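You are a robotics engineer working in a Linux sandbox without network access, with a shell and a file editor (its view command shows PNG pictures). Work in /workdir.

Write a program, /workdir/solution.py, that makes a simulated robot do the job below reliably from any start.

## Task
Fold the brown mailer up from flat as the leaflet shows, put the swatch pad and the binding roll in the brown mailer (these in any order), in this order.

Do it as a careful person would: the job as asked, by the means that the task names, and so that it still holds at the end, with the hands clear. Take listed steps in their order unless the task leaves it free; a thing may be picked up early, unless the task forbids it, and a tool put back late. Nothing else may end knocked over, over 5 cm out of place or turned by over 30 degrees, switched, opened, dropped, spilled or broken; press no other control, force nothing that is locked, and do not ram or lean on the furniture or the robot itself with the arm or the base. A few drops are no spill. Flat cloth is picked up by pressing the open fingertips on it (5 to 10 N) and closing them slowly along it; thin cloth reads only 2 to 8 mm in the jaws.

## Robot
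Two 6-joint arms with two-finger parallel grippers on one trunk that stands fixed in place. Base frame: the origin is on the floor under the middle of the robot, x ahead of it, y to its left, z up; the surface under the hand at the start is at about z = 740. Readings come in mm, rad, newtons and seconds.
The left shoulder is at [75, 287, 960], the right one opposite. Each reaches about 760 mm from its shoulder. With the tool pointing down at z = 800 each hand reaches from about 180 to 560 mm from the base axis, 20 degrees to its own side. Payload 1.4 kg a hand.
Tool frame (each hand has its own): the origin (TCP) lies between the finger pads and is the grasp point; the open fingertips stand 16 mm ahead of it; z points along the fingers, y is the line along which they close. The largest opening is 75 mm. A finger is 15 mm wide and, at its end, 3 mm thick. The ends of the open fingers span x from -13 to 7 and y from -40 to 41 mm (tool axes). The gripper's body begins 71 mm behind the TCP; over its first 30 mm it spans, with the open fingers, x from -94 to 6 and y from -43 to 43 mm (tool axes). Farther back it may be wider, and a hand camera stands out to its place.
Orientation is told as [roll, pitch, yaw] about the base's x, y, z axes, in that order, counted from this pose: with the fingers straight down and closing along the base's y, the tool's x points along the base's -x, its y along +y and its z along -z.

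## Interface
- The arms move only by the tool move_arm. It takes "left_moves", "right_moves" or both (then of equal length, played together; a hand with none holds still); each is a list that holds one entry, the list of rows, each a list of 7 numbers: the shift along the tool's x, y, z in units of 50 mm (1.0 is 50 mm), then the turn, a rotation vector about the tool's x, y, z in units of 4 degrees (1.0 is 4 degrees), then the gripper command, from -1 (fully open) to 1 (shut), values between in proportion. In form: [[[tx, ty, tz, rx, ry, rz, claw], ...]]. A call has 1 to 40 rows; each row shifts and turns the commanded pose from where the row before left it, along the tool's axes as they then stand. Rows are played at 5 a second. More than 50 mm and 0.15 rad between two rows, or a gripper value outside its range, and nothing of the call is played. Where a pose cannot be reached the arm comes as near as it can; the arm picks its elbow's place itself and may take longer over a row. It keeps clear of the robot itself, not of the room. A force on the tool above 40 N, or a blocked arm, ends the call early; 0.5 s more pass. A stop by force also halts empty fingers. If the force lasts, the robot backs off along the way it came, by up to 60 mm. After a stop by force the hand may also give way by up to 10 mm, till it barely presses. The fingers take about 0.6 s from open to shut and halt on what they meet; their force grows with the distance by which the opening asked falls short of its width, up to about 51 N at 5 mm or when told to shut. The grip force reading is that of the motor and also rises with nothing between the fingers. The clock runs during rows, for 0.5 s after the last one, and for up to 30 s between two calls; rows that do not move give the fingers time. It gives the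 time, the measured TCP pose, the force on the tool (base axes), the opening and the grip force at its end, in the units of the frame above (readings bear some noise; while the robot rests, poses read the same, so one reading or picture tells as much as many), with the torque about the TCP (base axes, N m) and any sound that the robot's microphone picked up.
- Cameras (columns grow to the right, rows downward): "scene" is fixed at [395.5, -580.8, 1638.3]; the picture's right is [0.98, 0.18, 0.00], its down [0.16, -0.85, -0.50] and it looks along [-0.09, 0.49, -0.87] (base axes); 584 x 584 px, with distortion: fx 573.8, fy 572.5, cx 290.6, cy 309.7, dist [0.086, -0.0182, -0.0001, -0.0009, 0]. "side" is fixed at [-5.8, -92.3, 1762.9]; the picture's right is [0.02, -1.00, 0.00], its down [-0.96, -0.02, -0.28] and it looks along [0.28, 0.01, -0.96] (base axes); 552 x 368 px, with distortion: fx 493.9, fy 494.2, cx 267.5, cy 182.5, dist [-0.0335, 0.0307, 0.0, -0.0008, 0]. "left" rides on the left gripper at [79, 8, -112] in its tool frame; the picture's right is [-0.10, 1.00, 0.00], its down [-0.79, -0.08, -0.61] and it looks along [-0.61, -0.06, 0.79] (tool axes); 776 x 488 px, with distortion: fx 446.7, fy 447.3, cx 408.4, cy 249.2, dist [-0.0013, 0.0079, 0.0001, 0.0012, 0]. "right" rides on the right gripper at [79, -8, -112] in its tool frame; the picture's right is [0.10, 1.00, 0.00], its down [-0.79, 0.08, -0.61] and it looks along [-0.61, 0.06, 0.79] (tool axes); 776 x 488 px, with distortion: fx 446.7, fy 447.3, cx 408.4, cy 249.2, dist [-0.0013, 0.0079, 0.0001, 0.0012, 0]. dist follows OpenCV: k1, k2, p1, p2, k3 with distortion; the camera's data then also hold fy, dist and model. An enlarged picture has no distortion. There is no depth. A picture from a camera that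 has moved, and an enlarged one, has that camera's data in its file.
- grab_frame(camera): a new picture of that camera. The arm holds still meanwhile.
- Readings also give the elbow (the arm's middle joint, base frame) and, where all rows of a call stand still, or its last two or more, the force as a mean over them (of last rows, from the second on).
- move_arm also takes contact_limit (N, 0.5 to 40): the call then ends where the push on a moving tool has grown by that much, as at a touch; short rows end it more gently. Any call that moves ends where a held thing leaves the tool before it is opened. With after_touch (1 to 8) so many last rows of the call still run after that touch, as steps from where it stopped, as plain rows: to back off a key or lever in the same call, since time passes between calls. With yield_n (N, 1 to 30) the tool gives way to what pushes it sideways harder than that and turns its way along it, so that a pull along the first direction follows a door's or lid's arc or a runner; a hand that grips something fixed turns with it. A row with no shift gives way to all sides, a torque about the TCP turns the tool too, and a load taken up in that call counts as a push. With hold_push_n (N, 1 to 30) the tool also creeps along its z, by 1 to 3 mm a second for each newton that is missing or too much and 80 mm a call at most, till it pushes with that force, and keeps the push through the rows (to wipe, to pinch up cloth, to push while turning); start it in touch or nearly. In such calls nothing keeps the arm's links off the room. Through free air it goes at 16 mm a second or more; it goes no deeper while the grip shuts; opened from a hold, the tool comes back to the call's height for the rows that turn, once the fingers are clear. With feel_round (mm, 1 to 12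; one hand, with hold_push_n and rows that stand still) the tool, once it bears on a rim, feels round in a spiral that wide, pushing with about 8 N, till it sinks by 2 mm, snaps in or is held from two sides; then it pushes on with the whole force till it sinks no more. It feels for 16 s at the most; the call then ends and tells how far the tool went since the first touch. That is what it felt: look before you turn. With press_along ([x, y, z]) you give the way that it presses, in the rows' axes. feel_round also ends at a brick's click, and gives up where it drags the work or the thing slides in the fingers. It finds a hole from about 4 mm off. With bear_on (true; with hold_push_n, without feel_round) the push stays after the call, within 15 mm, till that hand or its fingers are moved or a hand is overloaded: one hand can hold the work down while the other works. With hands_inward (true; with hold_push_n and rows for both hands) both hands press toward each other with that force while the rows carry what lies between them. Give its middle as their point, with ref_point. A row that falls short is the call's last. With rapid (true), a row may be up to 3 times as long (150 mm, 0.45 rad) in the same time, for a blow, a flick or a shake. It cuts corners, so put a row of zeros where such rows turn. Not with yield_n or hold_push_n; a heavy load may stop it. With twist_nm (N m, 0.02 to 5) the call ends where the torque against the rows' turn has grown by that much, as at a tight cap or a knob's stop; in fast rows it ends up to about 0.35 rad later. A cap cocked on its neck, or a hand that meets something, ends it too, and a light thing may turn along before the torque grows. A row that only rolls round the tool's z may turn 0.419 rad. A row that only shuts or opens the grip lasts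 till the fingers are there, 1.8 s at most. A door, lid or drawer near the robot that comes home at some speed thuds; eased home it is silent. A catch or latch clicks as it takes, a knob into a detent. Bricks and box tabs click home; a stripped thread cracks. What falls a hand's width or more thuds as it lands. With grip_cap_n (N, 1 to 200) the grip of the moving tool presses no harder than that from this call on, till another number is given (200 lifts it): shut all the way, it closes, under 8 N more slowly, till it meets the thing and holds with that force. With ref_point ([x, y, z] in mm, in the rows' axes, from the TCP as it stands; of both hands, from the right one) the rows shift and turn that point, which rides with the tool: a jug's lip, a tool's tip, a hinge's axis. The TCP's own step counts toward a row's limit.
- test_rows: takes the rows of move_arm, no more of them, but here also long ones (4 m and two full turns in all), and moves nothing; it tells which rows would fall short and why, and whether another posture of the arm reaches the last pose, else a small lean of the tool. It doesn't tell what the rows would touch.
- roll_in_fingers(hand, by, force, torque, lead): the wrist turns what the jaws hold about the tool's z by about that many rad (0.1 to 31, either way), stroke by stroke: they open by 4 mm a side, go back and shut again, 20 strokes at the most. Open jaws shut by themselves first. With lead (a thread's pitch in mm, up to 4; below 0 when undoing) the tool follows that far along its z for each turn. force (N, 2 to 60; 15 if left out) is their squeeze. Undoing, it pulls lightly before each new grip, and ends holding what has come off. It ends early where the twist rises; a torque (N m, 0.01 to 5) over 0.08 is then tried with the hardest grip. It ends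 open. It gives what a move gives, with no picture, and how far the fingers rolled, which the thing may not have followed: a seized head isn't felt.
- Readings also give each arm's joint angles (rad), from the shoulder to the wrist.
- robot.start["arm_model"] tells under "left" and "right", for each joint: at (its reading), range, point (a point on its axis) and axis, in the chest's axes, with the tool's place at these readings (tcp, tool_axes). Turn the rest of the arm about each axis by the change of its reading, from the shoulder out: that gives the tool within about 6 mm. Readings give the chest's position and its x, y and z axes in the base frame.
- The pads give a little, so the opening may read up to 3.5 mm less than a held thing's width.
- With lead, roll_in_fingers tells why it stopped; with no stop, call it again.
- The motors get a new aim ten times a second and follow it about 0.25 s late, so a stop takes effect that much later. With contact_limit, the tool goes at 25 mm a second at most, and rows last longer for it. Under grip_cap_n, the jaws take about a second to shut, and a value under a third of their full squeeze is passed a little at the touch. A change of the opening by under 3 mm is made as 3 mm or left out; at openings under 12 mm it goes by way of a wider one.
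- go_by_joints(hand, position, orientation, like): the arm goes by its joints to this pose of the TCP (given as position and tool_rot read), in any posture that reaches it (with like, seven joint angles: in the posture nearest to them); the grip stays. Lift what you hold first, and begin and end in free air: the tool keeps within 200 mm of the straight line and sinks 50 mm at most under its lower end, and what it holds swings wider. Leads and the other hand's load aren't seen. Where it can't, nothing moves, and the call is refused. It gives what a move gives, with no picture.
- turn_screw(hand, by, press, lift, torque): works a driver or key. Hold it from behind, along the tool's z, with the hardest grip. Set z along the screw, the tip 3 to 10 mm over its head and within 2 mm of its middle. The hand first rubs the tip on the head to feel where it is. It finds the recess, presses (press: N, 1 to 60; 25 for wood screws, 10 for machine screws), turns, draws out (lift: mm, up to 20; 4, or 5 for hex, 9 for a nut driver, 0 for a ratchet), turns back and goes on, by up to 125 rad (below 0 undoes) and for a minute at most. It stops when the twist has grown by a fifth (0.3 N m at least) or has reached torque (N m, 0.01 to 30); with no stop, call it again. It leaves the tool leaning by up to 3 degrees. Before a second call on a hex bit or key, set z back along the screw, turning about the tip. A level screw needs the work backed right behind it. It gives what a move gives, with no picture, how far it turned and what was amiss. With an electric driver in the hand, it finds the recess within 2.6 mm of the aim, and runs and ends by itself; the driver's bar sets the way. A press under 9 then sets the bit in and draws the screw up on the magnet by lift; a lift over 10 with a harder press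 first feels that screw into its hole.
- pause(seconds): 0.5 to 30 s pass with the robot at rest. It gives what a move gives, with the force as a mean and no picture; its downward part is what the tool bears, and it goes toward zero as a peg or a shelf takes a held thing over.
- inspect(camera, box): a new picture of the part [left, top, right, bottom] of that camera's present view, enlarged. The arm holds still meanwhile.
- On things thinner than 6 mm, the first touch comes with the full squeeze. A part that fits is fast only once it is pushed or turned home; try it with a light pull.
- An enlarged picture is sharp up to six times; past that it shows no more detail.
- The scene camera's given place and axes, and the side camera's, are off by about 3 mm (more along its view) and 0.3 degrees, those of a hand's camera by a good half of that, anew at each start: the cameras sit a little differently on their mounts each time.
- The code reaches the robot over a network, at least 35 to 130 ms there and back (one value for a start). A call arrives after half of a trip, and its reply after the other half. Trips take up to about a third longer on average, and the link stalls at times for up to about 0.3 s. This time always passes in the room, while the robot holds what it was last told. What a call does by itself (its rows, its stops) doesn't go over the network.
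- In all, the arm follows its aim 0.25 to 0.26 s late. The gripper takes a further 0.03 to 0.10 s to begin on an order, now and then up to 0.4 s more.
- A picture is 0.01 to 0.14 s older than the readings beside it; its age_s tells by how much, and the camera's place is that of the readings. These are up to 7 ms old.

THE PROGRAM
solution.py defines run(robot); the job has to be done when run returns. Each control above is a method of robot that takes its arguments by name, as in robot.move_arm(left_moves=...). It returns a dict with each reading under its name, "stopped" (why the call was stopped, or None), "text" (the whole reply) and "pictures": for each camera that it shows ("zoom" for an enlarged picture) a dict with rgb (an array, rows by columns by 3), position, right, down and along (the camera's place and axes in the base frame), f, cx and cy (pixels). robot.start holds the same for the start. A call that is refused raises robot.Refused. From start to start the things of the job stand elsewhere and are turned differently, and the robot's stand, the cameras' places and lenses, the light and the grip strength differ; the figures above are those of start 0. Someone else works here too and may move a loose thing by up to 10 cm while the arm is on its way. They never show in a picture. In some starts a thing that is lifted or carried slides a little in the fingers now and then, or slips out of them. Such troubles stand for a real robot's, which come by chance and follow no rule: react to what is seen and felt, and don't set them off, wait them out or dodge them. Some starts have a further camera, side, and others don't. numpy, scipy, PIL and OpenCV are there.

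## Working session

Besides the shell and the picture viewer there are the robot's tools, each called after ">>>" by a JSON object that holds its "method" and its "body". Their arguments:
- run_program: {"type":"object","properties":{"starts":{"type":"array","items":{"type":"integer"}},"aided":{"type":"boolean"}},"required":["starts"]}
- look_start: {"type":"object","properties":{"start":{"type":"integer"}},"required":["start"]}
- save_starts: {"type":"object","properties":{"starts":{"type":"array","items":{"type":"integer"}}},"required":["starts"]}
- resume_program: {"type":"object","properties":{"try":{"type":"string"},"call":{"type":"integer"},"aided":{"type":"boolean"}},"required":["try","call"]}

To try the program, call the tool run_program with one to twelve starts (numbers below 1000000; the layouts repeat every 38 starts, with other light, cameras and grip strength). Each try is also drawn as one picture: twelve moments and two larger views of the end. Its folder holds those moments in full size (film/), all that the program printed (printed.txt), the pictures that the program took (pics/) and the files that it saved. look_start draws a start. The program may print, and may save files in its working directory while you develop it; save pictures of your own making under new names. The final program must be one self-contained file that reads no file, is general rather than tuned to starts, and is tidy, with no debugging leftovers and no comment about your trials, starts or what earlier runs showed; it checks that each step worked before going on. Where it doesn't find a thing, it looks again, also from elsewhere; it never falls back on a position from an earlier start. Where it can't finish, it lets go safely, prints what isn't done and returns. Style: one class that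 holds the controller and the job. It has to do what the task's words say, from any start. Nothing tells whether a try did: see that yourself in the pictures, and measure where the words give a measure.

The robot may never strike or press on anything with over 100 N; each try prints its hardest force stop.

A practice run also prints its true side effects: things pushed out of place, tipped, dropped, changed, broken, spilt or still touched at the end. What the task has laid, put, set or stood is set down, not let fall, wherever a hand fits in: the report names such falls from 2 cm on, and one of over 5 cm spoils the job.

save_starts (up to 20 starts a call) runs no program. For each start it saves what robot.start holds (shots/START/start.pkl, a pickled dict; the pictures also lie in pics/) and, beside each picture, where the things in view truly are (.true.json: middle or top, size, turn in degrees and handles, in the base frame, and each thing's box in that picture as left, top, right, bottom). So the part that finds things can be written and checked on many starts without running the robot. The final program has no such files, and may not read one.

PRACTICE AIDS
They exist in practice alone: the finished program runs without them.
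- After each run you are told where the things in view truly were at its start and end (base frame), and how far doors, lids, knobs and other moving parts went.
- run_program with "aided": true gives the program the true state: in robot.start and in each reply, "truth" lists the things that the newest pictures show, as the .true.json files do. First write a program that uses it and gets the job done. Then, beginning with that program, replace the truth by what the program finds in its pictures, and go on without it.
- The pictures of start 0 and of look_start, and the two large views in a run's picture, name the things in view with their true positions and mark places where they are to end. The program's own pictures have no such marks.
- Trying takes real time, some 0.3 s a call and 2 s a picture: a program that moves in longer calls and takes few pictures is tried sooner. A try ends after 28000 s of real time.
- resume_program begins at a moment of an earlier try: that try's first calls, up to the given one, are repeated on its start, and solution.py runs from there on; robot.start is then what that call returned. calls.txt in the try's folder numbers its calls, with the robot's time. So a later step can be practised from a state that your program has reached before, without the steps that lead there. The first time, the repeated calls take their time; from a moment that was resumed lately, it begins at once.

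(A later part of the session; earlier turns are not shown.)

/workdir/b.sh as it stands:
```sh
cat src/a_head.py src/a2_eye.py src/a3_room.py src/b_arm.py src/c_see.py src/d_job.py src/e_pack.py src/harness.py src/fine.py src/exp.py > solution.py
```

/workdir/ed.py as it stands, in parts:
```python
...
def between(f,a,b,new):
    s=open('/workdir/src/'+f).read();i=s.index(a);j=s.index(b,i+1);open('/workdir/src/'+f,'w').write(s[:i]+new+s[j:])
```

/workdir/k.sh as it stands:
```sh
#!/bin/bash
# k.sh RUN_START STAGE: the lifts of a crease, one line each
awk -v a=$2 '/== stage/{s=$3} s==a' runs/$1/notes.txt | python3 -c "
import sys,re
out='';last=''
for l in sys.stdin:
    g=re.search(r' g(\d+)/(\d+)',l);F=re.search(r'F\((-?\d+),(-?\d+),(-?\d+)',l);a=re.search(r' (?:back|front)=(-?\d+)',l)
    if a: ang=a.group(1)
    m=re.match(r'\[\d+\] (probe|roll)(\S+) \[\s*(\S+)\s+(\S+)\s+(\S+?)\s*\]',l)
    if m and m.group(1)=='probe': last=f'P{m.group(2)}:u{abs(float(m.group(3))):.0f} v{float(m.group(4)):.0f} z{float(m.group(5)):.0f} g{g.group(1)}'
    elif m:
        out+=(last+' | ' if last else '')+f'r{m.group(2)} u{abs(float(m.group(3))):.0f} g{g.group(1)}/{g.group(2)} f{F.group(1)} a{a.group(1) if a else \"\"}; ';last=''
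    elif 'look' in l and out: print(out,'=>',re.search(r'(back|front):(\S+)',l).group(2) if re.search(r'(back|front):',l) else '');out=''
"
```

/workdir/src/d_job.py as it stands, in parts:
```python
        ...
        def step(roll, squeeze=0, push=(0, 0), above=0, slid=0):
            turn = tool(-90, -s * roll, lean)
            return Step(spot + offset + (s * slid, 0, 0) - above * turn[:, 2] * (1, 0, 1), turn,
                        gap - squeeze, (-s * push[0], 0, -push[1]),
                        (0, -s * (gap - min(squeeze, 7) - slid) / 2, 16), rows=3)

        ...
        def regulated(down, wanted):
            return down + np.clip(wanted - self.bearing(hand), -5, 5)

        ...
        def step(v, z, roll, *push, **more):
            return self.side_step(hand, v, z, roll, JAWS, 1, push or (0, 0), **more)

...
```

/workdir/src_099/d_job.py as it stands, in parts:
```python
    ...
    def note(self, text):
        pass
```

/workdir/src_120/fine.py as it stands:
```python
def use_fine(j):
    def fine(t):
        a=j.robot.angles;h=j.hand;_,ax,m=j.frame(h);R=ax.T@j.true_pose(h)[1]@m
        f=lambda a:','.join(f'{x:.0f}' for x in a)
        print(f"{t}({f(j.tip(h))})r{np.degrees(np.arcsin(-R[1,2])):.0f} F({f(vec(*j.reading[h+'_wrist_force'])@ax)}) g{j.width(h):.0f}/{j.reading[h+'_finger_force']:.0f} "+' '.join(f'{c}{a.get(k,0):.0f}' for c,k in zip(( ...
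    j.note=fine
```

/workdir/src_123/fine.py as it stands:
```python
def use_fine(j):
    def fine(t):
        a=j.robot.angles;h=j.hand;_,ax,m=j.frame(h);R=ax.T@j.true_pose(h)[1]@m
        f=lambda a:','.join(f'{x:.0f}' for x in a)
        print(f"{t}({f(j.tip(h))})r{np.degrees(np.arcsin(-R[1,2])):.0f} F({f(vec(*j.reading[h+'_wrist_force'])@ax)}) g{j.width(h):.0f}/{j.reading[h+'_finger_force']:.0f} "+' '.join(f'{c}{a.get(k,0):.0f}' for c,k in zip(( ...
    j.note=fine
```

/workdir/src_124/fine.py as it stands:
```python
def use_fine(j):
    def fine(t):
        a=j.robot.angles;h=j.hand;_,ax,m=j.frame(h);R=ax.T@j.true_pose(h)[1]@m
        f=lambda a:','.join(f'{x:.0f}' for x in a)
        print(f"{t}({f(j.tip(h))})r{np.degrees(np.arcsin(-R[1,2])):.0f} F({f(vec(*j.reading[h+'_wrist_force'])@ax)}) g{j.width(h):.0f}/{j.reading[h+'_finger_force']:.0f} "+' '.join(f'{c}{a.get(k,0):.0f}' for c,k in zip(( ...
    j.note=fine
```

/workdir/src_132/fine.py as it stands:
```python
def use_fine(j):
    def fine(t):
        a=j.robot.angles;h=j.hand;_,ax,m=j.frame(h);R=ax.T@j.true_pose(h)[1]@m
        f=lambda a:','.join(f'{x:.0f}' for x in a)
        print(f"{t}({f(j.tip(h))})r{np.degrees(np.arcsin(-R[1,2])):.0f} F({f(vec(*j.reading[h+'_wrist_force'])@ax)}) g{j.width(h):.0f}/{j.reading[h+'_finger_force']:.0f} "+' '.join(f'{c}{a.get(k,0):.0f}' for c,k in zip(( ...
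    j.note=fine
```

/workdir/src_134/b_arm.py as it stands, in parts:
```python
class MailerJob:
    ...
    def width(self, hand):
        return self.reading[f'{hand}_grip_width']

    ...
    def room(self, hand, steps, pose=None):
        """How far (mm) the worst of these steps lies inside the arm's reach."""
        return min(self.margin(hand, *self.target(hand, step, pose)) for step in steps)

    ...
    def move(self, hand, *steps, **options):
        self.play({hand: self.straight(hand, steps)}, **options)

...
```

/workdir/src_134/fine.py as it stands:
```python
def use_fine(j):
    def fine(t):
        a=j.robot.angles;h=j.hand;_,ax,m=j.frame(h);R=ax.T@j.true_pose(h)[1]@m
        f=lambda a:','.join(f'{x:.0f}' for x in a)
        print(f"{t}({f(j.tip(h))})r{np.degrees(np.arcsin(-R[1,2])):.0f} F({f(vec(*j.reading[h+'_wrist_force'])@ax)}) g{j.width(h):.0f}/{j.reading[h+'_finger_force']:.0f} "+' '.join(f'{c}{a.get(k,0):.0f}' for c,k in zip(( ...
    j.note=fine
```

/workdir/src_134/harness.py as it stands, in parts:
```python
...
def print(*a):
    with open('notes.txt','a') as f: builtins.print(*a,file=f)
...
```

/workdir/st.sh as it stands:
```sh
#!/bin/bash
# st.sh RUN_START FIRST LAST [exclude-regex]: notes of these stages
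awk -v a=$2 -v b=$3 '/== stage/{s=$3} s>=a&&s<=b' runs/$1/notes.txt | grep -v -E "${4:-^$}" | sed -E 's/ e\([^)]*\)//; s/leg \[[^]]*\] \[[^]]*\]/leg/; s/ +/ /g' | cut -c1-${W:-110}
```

```bash
cd /workdir; for r in 135_start16 136_start8 137_start10; do echo "# $r"; ./k.sh $r 2; ./k.sh $r 3; grep -c down runs/$r/notes.txt; grep -E "TROUBLE|M\[" runs/$r/notes.txt | grep -oE "TROUBLE.{60}|M\[[^]]*\]" | uniq | tr '\n' ' '; done
```

```text
# 135_start16
P-2.7:u59 v115 z9 g64 | r-3 u62 g64/17 f6 a; r2 u63 g64/16 f7 a6; r6 u64 g64/14 f12 a10; r11 u66 g63/16 f11 a16; r15 u65 g63/14 f12 a21; r20 u69 g58/12 f7 a26; r24 u74 g54/11 f11 a29; r29 u78 g40/0 f5 a5;  => 4/6:
P0.9:u57 v118 z9 g66 | r1 u61 g66/13 f6 a; r5 u61 g65/12 f9 a8; r10 u63 g65/16 f10 a13; r14 u65 g64/16 f11 a18; r19 u65 g41/0 f6 a5;  => 4/5:
P2.6:u60 v119 z9 g63 | r3 u64 g63/9 f6 a; r7 u64 g63/16 f8 a12; r12 u65 g63/15 f10 a17; r16 u67 g60/14 f9 a22; r21 u72 g55/11 f10 a26; r25 u77 g51/11 f8 a29; r30 u78 g51/21 f4 a32; r34 u77 g51/21 f6 a36; r39 u76 g51/19 f2 a40;  => 11/12:
5
TROUBLE the crease of the back panel does not stay folded: l(-67,22 TROUBLE the crease of the back panel does not stay folded: l(-69,22 # 136_start8
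P-1.4:u57 v116 z6 g60 | r-1 u55 g60/14 f7 a; r3 u54 g60/13 f7 a5; r8 u54 g60/12 f9 a10; r12 u53 g60/15 f9 a14; r17 u53 g60/14 f9 a19; r21 u59 g53/11 f10 a23; r26 u61 g51/21 f6 a26; r30 u61 g51/22 f6 a30; r35 u61 g51/22 f5 a34; r39 u61 g51/21 f4 a38;  => 12/13:
1
# 137_start10
P-2.7:u63 v68 z4 g66 | r-3 u66 g60/10 f-4 a; r2 u68 g41/0 f-4 a;  => -1/0:
P-1.4:u61 v68 z4 g65 | r-1 u62 g65/12 f-6 a; r3 u62 g65/11 f-7 a5; r8 u63 g64/16 f-8 a10; r12 u62 g64/14 f-9 a15; r17 u63 g64/15 f-8 a21; r21 u64 g44/0 f-5 a5;  => 1/5:
7
M[-3 -2  0] TROUBLE a move ended early (stopped in row 2 (left hand): the force M[-3 -1  0] M[-4 -1  0] M[-5 -1  0] M[-6 -1  0] M[-5  0  0] M[-6 -1  0] M[-7 -1  0] M[-8 -1  0] M[-7 -1  0] TROUBLE the crease of the front panel does not stay folded: l(-67,2 TROUBLE the crease of the front panel does not stay folded: l(-70,2 
```

```bash
cd /workdir && cat > e1.py <<'E'
from ed import *
between('d_job.py',"        for roll in np.arange(first, 40, 4.5):","            self.note(f'roll{roll","""        rolls = np.arange(first, 40, 4.5)
        for roll, squeeze in [*zip(rolls, (13, 14, 16, 17)), *product(rolls[3:], [27])]:
            lift = step(roll, gap - 42, (6 + s / 2, regulated(down, 26)),
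                        slid=gap - 7 - self.width(hand))
            if self.width(hand) < 47 or self.room(hand, [lift]) < 8:
                break
            self.move(hand, lift, grip_cap_n=squeeze)
""")
E
python3 e1.py; sh b.sh; W=90 ./st.sh 137_start10 2 2 'true:|hold|roll|look' | sed -E 's/^\[[0-9]+\] //; s/: l\([^)]*\)//' | head -42 | paste - - -
```

```text
== stage 2 at 105.6	down 2 [-57.8 65.8 4.3] F(-2,0,23) g70/0 	probe2.5 [-59.2 65. 4.6] F(0,0,18) g54/0 
probe1.2 [-60.5 65.1 4.4] F(-2,-2,22) g54/0 	probe-0.1 [-62.3 65. 4.5] F(-1,-1,22) g54/6 M[-3 -2 0] 	TROUBLE a move ended early (stopped in row 2 (left hand): the force on the tool pass
down 2 [-57.7 65.2 4.6] F(0,-1,18) g71/0 	probe2.5 [-59.8 66.4 4.2] F(-1,-1,26) g55/0 	probe1.2 [-60.7 66.1 4. ] F(-1,-2,24) g54/0 
probe-0.1 [-63. 66.6 3.6] F(1,-2,26) g56/8 	down 2 [-62.8 66.8 4.2] F(0,-1,22) g71/0 M[-3 -1 0] 	down 2 [-60.1 64.4 4.4] F(-1,-1,22) g70/0 
probe2.5 [-61.6 64.4 4.4] F(-1,0,22) g54/0 M[-4 -1 0] 	probe1.2 [-62.7 64.4 4.4] F(0,-2,24) g55/0 M[-5 -1 0] 	probe-0.1 [-65.5 64.7 4.1] F(1,-2,22) g57/7 M[-5 -1 0] 
down 2 [-51.7 66.6 4.3] F(0,-1,20) g70/0 M[-6 -1 0] 	down 2 [-54.6 65.9 4.3] F(0,-1,20) g70/0 M[-5 0 0] 	probe2.5 [-55.9 65.9 4.4] F(0,0,21) g54/0 M[-6 -1 0] 
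probe1.2 [-57.1 66.1 4.3] F(-1,0,24) g54/0 M[-7 -1 0] 	probe-0.1 [-59.3 66.1 4.2] F(0,0,24) g55/4 M[-8 -1 0] 	probe-1.4 [-60.4 67.2 3.3] F(-2,-2,28) g68/6 M[-8 -1 0] 
probe-2.7 [-62.6 67.7 3.7] F(0,-2,28) g66/6 M[-7 -1 0] 	TROUBLE the crease of the front panel does not stay folded F(2,-1,0)	down 2 [-58.1 67.6 4.3] F(-1,-2,20) g71/0 
probe2.5 [-59.7 67.6 4.2] F(0,-1,21) g55/0 	probe1.2 [-60.6 67.4 4.4] F(-2,0,22) g55/0 	probe-0.1 [-60.7 67.4 4.7] F(-2,0,19) g65/6 
probe-1.4 [-61.1 68.3 4. ] F(-2,-3,26) g65/12 	TROUBLE the crease of the front panel does not stay folded F(1,1,0) 	EXC Trouble the crease of the front panel does not stay folded ['<lambda>:2031', 'persist:
end F(1,1,0) g75/0 	end: r(-69,220,149) F(1,0,-1) g0/40 	
```

>>> {"method": "resume_program", "body": {"try": "134_start16", "call": 117, "aided": true}}

```text
start 16: the program ran to its end; ended at 300 s after 64 calls; force stops 0; side effects: mailer is still touched; picture: runs/138_start16/film.png
truly, at the start (base frame, mm): brown mailer middle [325.0, 179.0, 741.0], turned -97.0 degrees; swatch pad middle [448.0, -40.0, 752.0], turned 0.0 degrees; brown mailer inside top [329.0, 178.0, 743.0], turned -97.0 degrees; binding roll middle [338.0, -111.0, 756.0], turned -30.0 degrees; brown mailer left outer wall middle [341.0, 310.0, 741.0], turned to 0.0 degrees (shut 90.0, open 0.0); brown mailer left front ear middle [250.0, 318.0, 741.0], turned to -0.0 degrees (shut 90.0, open 0.0); brown mailer front wall middle [233.0, 190.0, 741.0], turned to 0.0 degrees (shut 90.0, open 0.0); brown mailer left wall top middle [345.0, 343.0, 741.0], turned to 0.0 degrees (shut 90.0, open 0.0); brown mailer left inner wall middle [349.0, 374.0, 741.0], turned to 0.0 degrees (shut 90.0, open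 0.0); brown mailer left back ear middle [432.0, 295.0, 741.0], turned to 0.0 degrees (shut 90.0, open 0.0); brown mailer back wall middle [418.0, 168.0, 741.0], turned to -0.0 degrees (shut 90.0, open 0.0); tray middle [389.0, -285.0, 767.0], turned -90.0 degrees; brown mailer right outer wall middle [309.0, 47.0, 741.0], turned to 0.0 degrees (shut 90.0, open 0.0); brown mailer right front ear middle [219.0, 63.0, 741.0], turned to -0.0 degrees (shut 90.0, open 0.0); cloth middle [380.0, -629.0, 741.0], its own corners [[245.0, -442.0, 741.0], [246.0, -802.0, 742.0], [506.0, -811.0, 741.0], [506.0, -451.0, 741.0]], 100% lying open; brown mailer left lid wing middle [524.0, 269.0, 741.0], turned to 0.0 degrees (shut 90.0, open 0.0)
truly, at the end (base frame, mm): brown mailer middle [417.0, 185.0, 741.0], turned -83.0 degrees; swatch pad middle [250.0, -100.0, 752.0], turned 86.0 degrees; brown mailer inside top [421.0, 186.0, 743.0], turned -83.0 degrees; binding roll middle [338.0, -111.0, 756.0], turned -30.0 degrees; brown mailer front wall middle [326.0, 174.0, 748.0], turned to 13.2 degrees (shut 90.0, open 0.0); brown mailer right outer wall middle [433.0, 54.0, 742.0], turned to 0.4 degrees (shut 90.0, open 0.0); brown mailer right front ear middle [342.0, 47.0, 748.0], turned to 0.4 degrees (shut 90.0, open 0.0); brown mailer right wall top middle [437.0, 22.0, 742.0], turned to 0.0 degrees (shut 90.0, open 0.0); brown mailer back wall middle [508.0, 196.0, 749.0], turned to 15.3 degrees (shut 90.0, open 0.0); brown mailer right inner wall middle [441.0, -10.0, 742.0], turned to -0.1 degrees (shut 90.0, open 0.0); brown mailer right back ear middle [523.0, 69.0, 749.0], turned to 0.1 degrees (shut 90.0, open 0.0); brown mailer left inner wall middle [393.0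, 381.0, 742.0], turned to -0.0 degrees (shut 90.0, open 0.0); brown mailer left front ear middle [311.0, 302.0, 748.0], turned to 0.3 degrees (shut 90.0, open 0.0); brown mailer left wall top middle [397.0, 349.0, 742.0], turned to 0.3 degrees (shut 90.0, open 0.0); brown mailer left outer wall middle [401.0, 317.0, 741.0], turned to 0.0 degrees (shut 90.0, open 0.0); brown mailer lid middle [596.0, 207.0, 773.0], turned to -0.2 degrees (shut 90.0, open 0.0)
truly, parts that move: brown mailer left outer wall turns from 90 (shut) to 0 (open) degrees: 0 at the start, 0 to 0.4 on the way, 0 at the end; brown mailer left front ear turns from 90 (shut) to 0 (open) degrees: -0 at the start, -0 to 0.4 on the way, 0.3 at the end; brown mailer front wall turns from 90 (shut) to 0 (open) degrees: 0 at the start, 0 to 13.2 on the way, 13.2 at the end; brown mailer left wall top turns from 90 (shut) to 0 (open) degrees: 0 at the start, 0 to 0.4 on the way, 0.3 at the end; brown mailer left inner wall turns from 90 (shut) to 0 (open) degrees: 0 at the start, 0 to 0 on the way, -0 at the end; brown mailer left back ear turns from 90 (shut) to 0 (open) degrees: 0 at the start, -0.7 to 2.1 on the way, 1.2 at the end; brown mailer back wall turns from 90 (shut) to 0 (open) degrees: -0 at the start, -0.2 to 38.8 on the way, 15.3 at the end; brown mailer right outer wall turns from 90 (shut) to 0 (open) degrees: 0 at the start, 0 to 0.4 on the way, 0.4 at the end
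```

>>> {"method": "resume_program", "body": {"try": "134_start10", "call": 66, "aided": true}}

```text
start 10: the program ran to its end; ended at 301 s after 122 calls; force stops 1, the hardest at 40 N; side effects: mailer is still touched; picture: runs/139_start10/film.png
truly, at the start (base frame, mm): brown mailer middle [393.0, 134.0, 741.0], turned -96.0 degrees; swatch pad middle [577.0, -110.0, 752.0], turned -12.0 degrees; brown mailer inside top [397.0, 133.0, 743.0], turned -96.0 degrees; binding roll middle [474.0, -136.0, 756.0], turned 145.0 degrees; brown mailer left outer wall middle [407.0, 265.0, 741.0], turned to 0.0 degrees (shut 90.0, open 0.0); brown mailer left front ear middle [316.0, 271.0, 741.0], turned to -0.0 degrees (shut 90.0, open 0.0); brown mailer front wall middle [301.0, 144.0, 741.0], turned to 0.0 degrees (shut 90.0, open 0.0); brown mailer left wall top middle [411.0, 298.0, 741.0], turned to 0.0 degrees (shut 90.0, open 0.0); brown mailer left inner wall middle [414.0, 329.0, 741.0], turned to 0.0 degrees (shut 90.0, open 0.0); brown mailer left back ear middle [498.0, 251.0, 741.0], turned to 0.0 degrees (shut 90.0, open 0.0); brown mailer back wall middle [485.0, 123.0, 741.0], turned to -0.0 degrees (shut 90.0, open 0.0); brown mailer right outer wall middle [378.0, 2.0, 741.0], turned to 0.0 degrees (shut 90.0, open 0.0); brown mailer right front ear middle [287.0, 16.0, 741.0], turned to -0.0 degrees (shut 90.0, open 0.0); brown mailer left lid wing middle [590.0, 226.0, 741.0], turned to 0.0 degrees (shut 90.0, open 0.0); brown mailer lid middle [576.0, 113.0, 741.0], turned to -0.0 degrees (shut 90.0, open 0.0); brown mailer right back ear middle [470.0, -4.0, 741.0], turned to 0.0 degrees (shut 90.0, open 0.0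)
truly, at the end (base frame, mm): brown mailer middle [414.0, 172.0, 741.0], turned -81.0 degrees; swatch pad middle [577.0, -110.0, 752.0], turned -12.0 degrees; brown mailer inside top [418.0, 173.0, 743.0], turned -81.0 degrees; binding roll middle [474.0, -136.0, 756.0], turned 145.0 degrees; brown mailer front wall middle [322.0, 158.0, 744.0], turned to 4.9 degrees (shut 90.0, open 0.0); brown mailer right outer wall middle [434.0, 41.0, 742.0], turned to 0.3 degrees (shut 90.0, open 0.0); brown mailer right front ear middle [342.0, 31.0, 744.0], turned to 0.2 degrees (shut 90.0, open 0.0); brown mailer right wall top middle [438.0, 9.0, 742.0], turned to -0.0 degrees (shut 90.0, open 0.0); brown mailer back wall middle [505.0, 186.0, 747.0], turned to 11.8 degrees (shut 90.0, open 0.0); brown mailer right back ear middle [523.0, 59.0, 747.0], turned to 0.0 degrees (shut 90.0, open 0.0); brown mailer right inner wall middle [443.0, -22.0, 742.0], turned to -0.0 degrees (shut 90.0, open 0.0); brown mailer left inner wall middle [384.0, 367.0, 742.0], turned to -0.0 degrees (shut 90.0, open 0.0); brown mailer left wall top middle [389.0, 335.0, 742.0], turned to 0.2 degrees (shut 90.0, open 0.0); brown mailer left front ear middle [304.0, 285.0, 744.0], turned to 0.1 degrees (shut 90.0, open 0.0); brown mailer left outer wall middle [394.0, 303.0, 741.0], turned to 0.0 degrees (shut 90.0, open 0.0); brown mailer lid middle [594.0, 200.0, 765.0], turned to -1.0 degrees (shut 90.0, open 0.0)
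truly, parts that move: brown mailer left outer wall turns from 90 (shut) to 0 (open) degrees: 0 at the start, 0 to 0.7 on the way, 0 at the end; brown mailer left front ear turns from 90 (shut) to 0 (open) degrees: -0 at the start, -0 to 0.2 on the way, 0.1 at the end; brown mailer front wall turns from 90 (shut) to 0 (open) degrees: 0 at the start, -0.1 to 22 on the way, 4.9 at the end; brown mailer left wall top turns from 90 (shut) to 0 (open) degrees: 0 at the start, 0 to 0.3 on the way, 0.2 at the end; brown mailer left inner wall turns from 90 (shut) to 0 (open) degrees: 0 at the start, 0 to 0 on the way, -0 at the end; brown mailer left back ear turns from 90 (shut) to 0 (open) degrees: 0 at the start, 0 to 11 on the way, 1.3 at the end; brown mailer back wall turns from 90 (shut) to 0 (open) degrees: -0 at the start, -0.1 to 38.5 on the way, 11.8 at the end; brown mailer right outer wall turns from 90 (shut) to 0 (open) degrees: 0 at the start, 0 to 0.5 on the way, 0.3 at the end
```

```bash
cd /workdir; cat > kk.sh <<'E'
for r in "$@"; do for d in runs/$r*; do r=${d#runs/}; echo "# $r"; ./k.sh $r 2; ./k.sh $r 3; echo -n "downs $(grep -c down runs/$r/notes.txt) "; awk '/== stage/{s=$3} s==2||s==3' runs/$r/notes.txt | grep -oE "TROUBLE.{30}|M\[[^]]*\]" | uniq | tr '\n' ' '; echo; done; done
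E
sh kk.sh 138 139
```

```text
# 138_start16
P-1.4:u60 v115 z9 g63 | r-1 u64 g63/15 f10 a; r3 u64 g63/14 f8 a6; r8 u64 g63/12 f7 a10; r12 u65 g62/11 f7 a16; r12 u72 g54/14 f7 a; r17 u76 g51/22 f7 a; r21 u76 g51/29 f5 a21; r26 u76 g51/29 f6 a26; r30 u76 g51/30 f4 a30; r35 u75 g51/30 f2 a35; r39 u74 g51/29 f-1 a39;  => 15/15:
downs 8 
# 139_start10
P-2.7:u63 v65 z4 g62 | r-3 u64 g62/9 f-7 a; r2 u64 g62/16 f-8 a6; r6 u65 g62/16 f-8 a10; r11 u65 g61/14 f-7 a15;  => 
P-1.4:u62 v66 z4 g66 | r-1 u63 g66/8 f-7 a; r3 u63 g66/16 f-9 a5; r8 u63 g65/14 f-7 a11; r12 u64 g65/12 f-7 a16; r12 u69 g46/0 f-1 a1;  => -1/1:
P-1.4:u61 v68 z4 g64 | r-1 u61 g64/13 f-8 a; r3 u62 g64/13 f-8 a7; r8 u62 g64/12 f-7 a12; r12 u62 g64/16 f-7 a16; r12 u69 g55/17 f-8 a15; r17 u70 g55/28 f-7 a18; r21 u70 g55/28 f-7 a22; r26 u70 g42/0 f-6 a;  => 12/5:
P-1.3:u55 v116 z5 g60 | r-1 u54 g60/8 f7 a; r3 u53 g60/16 f6 a6; r8 u53 g60/15 f5 a10; r12 u52 g60/14 f6 a14; r12 u61 g51/23 f3 a; r17 u61 g51/29 f4 a17; r21 u61 g51/28 f5 a21; r26 u59 g51/27 f3 a25; r30 u59 g51/28 f2 a29; r35 u59 g51/28 f1 a33; r39 u59 g50/27 f-2 a38;  => 11/12:
downs 6 M[-3 -2  0] M[-2 -2  0] TROUBLE a move ended early (stopped i M[-2 -2  0] M[-2 -3  0] M[-3 -2  0] M[-4 -2  0] M[-5 -3  0] M[-3 -3  0] TROUBLE the crease of the front panel M[-2 -2  0] M[-2 -3  0] M[ 0 -3  0] M[-1 -3  0] M[ 0 -3  0] M[-1 -3  0] M[ 0 -3 -1] M[ 1 -3 -1] 
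```

```bash
cd /workdir && cat > src/exp.py <<'E'
LAST=2
def setup(j):
    p=j.persist
    j.persist=lambda s,a=3:p(s,a)
    n=j.note;k=[0]
    def note(t):
        n(t)
        if t.startswith('roll') or t.startswith('probe') and j.width('left')>59:
            im=j.robot.inspect(camera='left',box=[270,100,590,240])['pictures']['zoom']['rgb'].copy()
            cv2.putText(im,t[:9]+f' g{j.width("left"):.0f}',(10,30),0,1,(255,255,255),2);cv2.imwrite(f'z{k[0]:02d}.png',im[...,::-1]);k[0]+=1
    j.note=note
E
sh b.sh; python3 - <<'E'
import numpy as np
c=np.array([79,8,-112]);R=np.array([[-0.10,1,0],[-0.79,-0.08,-0.61],[-0.61,-0.06,0.79]])
for y in(-32,32):
    p=R@(np.array([0,y,16])-c);print(408+447*p[0]/p[2],249+447*p[1]/p[2])
E
```

```text
313.42020961044096 212.25825588293455
504.43132481233516 195.8267397037939
```

>>> {"method": "resume_program", "body": {"try": "134_start10", "call": 66, "aided": true}}

```text
start 10: the program ran to its end; ended at 156 s after 41 calls; force stops 0; side effects: none; picture: runs/140_start10/film.png
truly, at the start (base frame, mm): brown mailer middle [393.0, 134.0, 741.0], turned -96.0 degrees; swatch pad middle [577.0, -110.0, 752.0], turned -12.0 degrees; brown mailer inside top [397.0, 133.0, 743.0], turned -96.0 degrees; binding roll middle [474.0, -136.0, 756.0], turned 145.0 degrees; brown mailer left outer wall middle [407.0, 265.0, 741.0], turned to 0.0 degrees (shut 90.0, open 0.0); brown mailer left front ear middle [316.0, 271.0, 741.0], turned to -0.0 degrees (shut 90.0, open 0.0); brown mailer front wall middle [301.0, 144.0, 741.0], turned to 0.0 degrees (shut 90.0, open 0.0); brown mailer left wall top middle [411.0, 298.0, 741.0], turned to 0.0 degrees (shut 90.0, open 0.0); brown mailer left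 inner wall middle [414.0, 329.0, 741.0], turned to 0.0 degrees (shut 90.0, open 0.0); brown mailer left back ear middle [498.0, 251.0, 741.0], turned to 0.0 degrees (shut 90.0, open 0.0); brown mailer back wall middle [485.0, 123.0, 741.0], turned to -0.0 degrees (shut 90.0, open 0.0); brown mailer right outer wall middle [378.0, 2.0, 741.0], turned to 0.0 degrees (shut 90.0, open 0.0); brown mailer right front ear middle [287.0, 16.0, 741.0], turned to -0.0 degrees (shut 90.0, open 0.0); brown mailer left lid wing middle [590.0, 226.0, 741.0], turned to 0.0 degrees (shut 90.0, open 0.0); brown mailer lid middle [576.0, 113.0, 741.0], turned to -0.0 degrees (shut 90.0, open 0.0); brown mailer right back ear middle [470.0, -4.0, 741.0], turned to 0.0 degrees (shut 90.0, open 0.0)
truly, at the end (base frame, mm): brown mailer middle [415.0, 174.0, 742.0], turned -81.0 degrees; swatch pad middle [577.0, -110.0, 752.0], turned -12.0 degrees; brown mailer inside top [419.0, 175.0, 743.0], turned -81.0 degrees; binding roll middle [474.0, -136.0, 756.0], turned 145.0 degrees; brown mailer right inner wall middle [446.0, -20.0, 742.0], turned to -0.0 degrees (shut 90.0, open 0.0); brown mailer left inner wall middle [384.0, 369.0, 742.0], turned to -0.0 degrees (shut 90.0, open 0.0); brown mailer right front ear middle [346.0, 33.0, 750.0], turned to 0.1 degrees (shut 90.0, open 0.0); brown mailer left front ear middle [305.0, 287.0, 750.0], turned to 0.1 degrees (shut 90.0, open 0.0); brown mailer right wall top middle [441.0, 12.0, 742.0], turned to 0.2 degrees (shut 90.0, open 0.0); brown mailer left wall top middle [389.0, 337.0, 742.0], turned to 0.3 degrees (shut 90.0, open 0.0); brown mailer right outer wall middle [436.0, 44.0, 742.0], turned to 0.3 degrees (shut 90.0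, open 0.0); brown mailer left outer wall middle [394.0, 305.0, 742.0], turned to 0.2 degrees (shut 90.0, open 0.0); brown mailer right back ear middle [526.0, 62.0, 742.0], turned to 0.0 degrees (shut 90.0, open 0.0); brown mailer left back ear middle [485.0, 316.0, 742.0], turned to 0.0 degrees (shut 90.0, open 0.0); brown mailer front wall middle [325.0, 160.0, 750.0], turned to 18.2 degrees (shut 90.0, open 0.0); brown mailer back wall middle [507.0, 189.0, 742.0], turned to -0.1 degrees (shut 90.0, open 0.0)
truly, parts that move: brown mailer left outer wall turns from 90 (shut) to 0 (open) degrees: 0 at the start, 0 to 0.4 on the way, 0.2 at the end; brown mailer left front ear turns from 90 (shut) to 0 (open) degrees: -0 at the start, -0 to 0.2 on the way, 0.1 at the end; brown mailer front wall turns from 90 (shut) to 0 (open) degrees: 0 at the start, 0 to 39.8 on the way, 18.2 at the end; brown mailer left wall top turns from 90 (shut) to 0 (open) degrees: 0 at the start, 0 to 0.3 on the way, 0.3 at the end; brown mailer left inner wall turns from 90 (shut) to 0 (open) degrees: 0 at the start, 0 to 0 on the way, -0 at the end; brown mailer left back ear turns from 90 (shut) to 0 (open) degrees: 0 at the start, 0 to 0 on the way, 0 at the end; brown mailer back wall turns from 90 (shut) to 0 (open) degrees: -0 at the start, -0.1 to -0 on the way, -0.1 at the end; brown mailer right outer wall turns from 90 (shut) to 0 (open) degrees: 0 at the start, 0 to 0.4 on the way, 0.3 at the end
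```

```bash
cd /workdir && sh kk.sh 140; ls runs/140_start10 | tr '\n' ' '
```

```text
# 140_start10
P-2.7:u60 v65 z4 g65 | r-3 u61 g65/16 f-7 a; r2 u61 g65/16 f-8 a4; r6 u62 g64/14 f-7 a10; r11 u62 g64/13 f-6 a15; r11 u70 g56/12 f-5 a; r15 u72 g55/28 f-7 a18; r20 u72 g55/28 f-7 a22; r24 u73 g53/29 f-4 a27; r29 u73 g53/28 f-5 a31; r33 u73 g53/28 f-5 a35; r38 u72 g53/27 f-4 a40;  => 17/18:
downs 1 
calls.txt film film.png log.pkl notes.txt pics printed.txt solution.py states.pkl z00.png z01.png z02.png z03.png z04.png z05.png z06.png z07.png z08.png z09.png z10.png z11.png z12.png 
```

```bash
cd /workdir && python3 - <<'E'
import cv2,numpy as np
ims=[cv2.imread(f'runs/140_start10/z{i:02d}.png') for i in (1,4,5,6,8,9,10,12)]
print(ims[0].shape)
ims=[cv2.resize(i,(640,280)) for i in ims]
cv2.imwrite('v/a.png',np.vstack([np.hstack(ims[i:i+2]) for i in range(0,8,2)]))
E
```

```text
(487, 776, 3)
```

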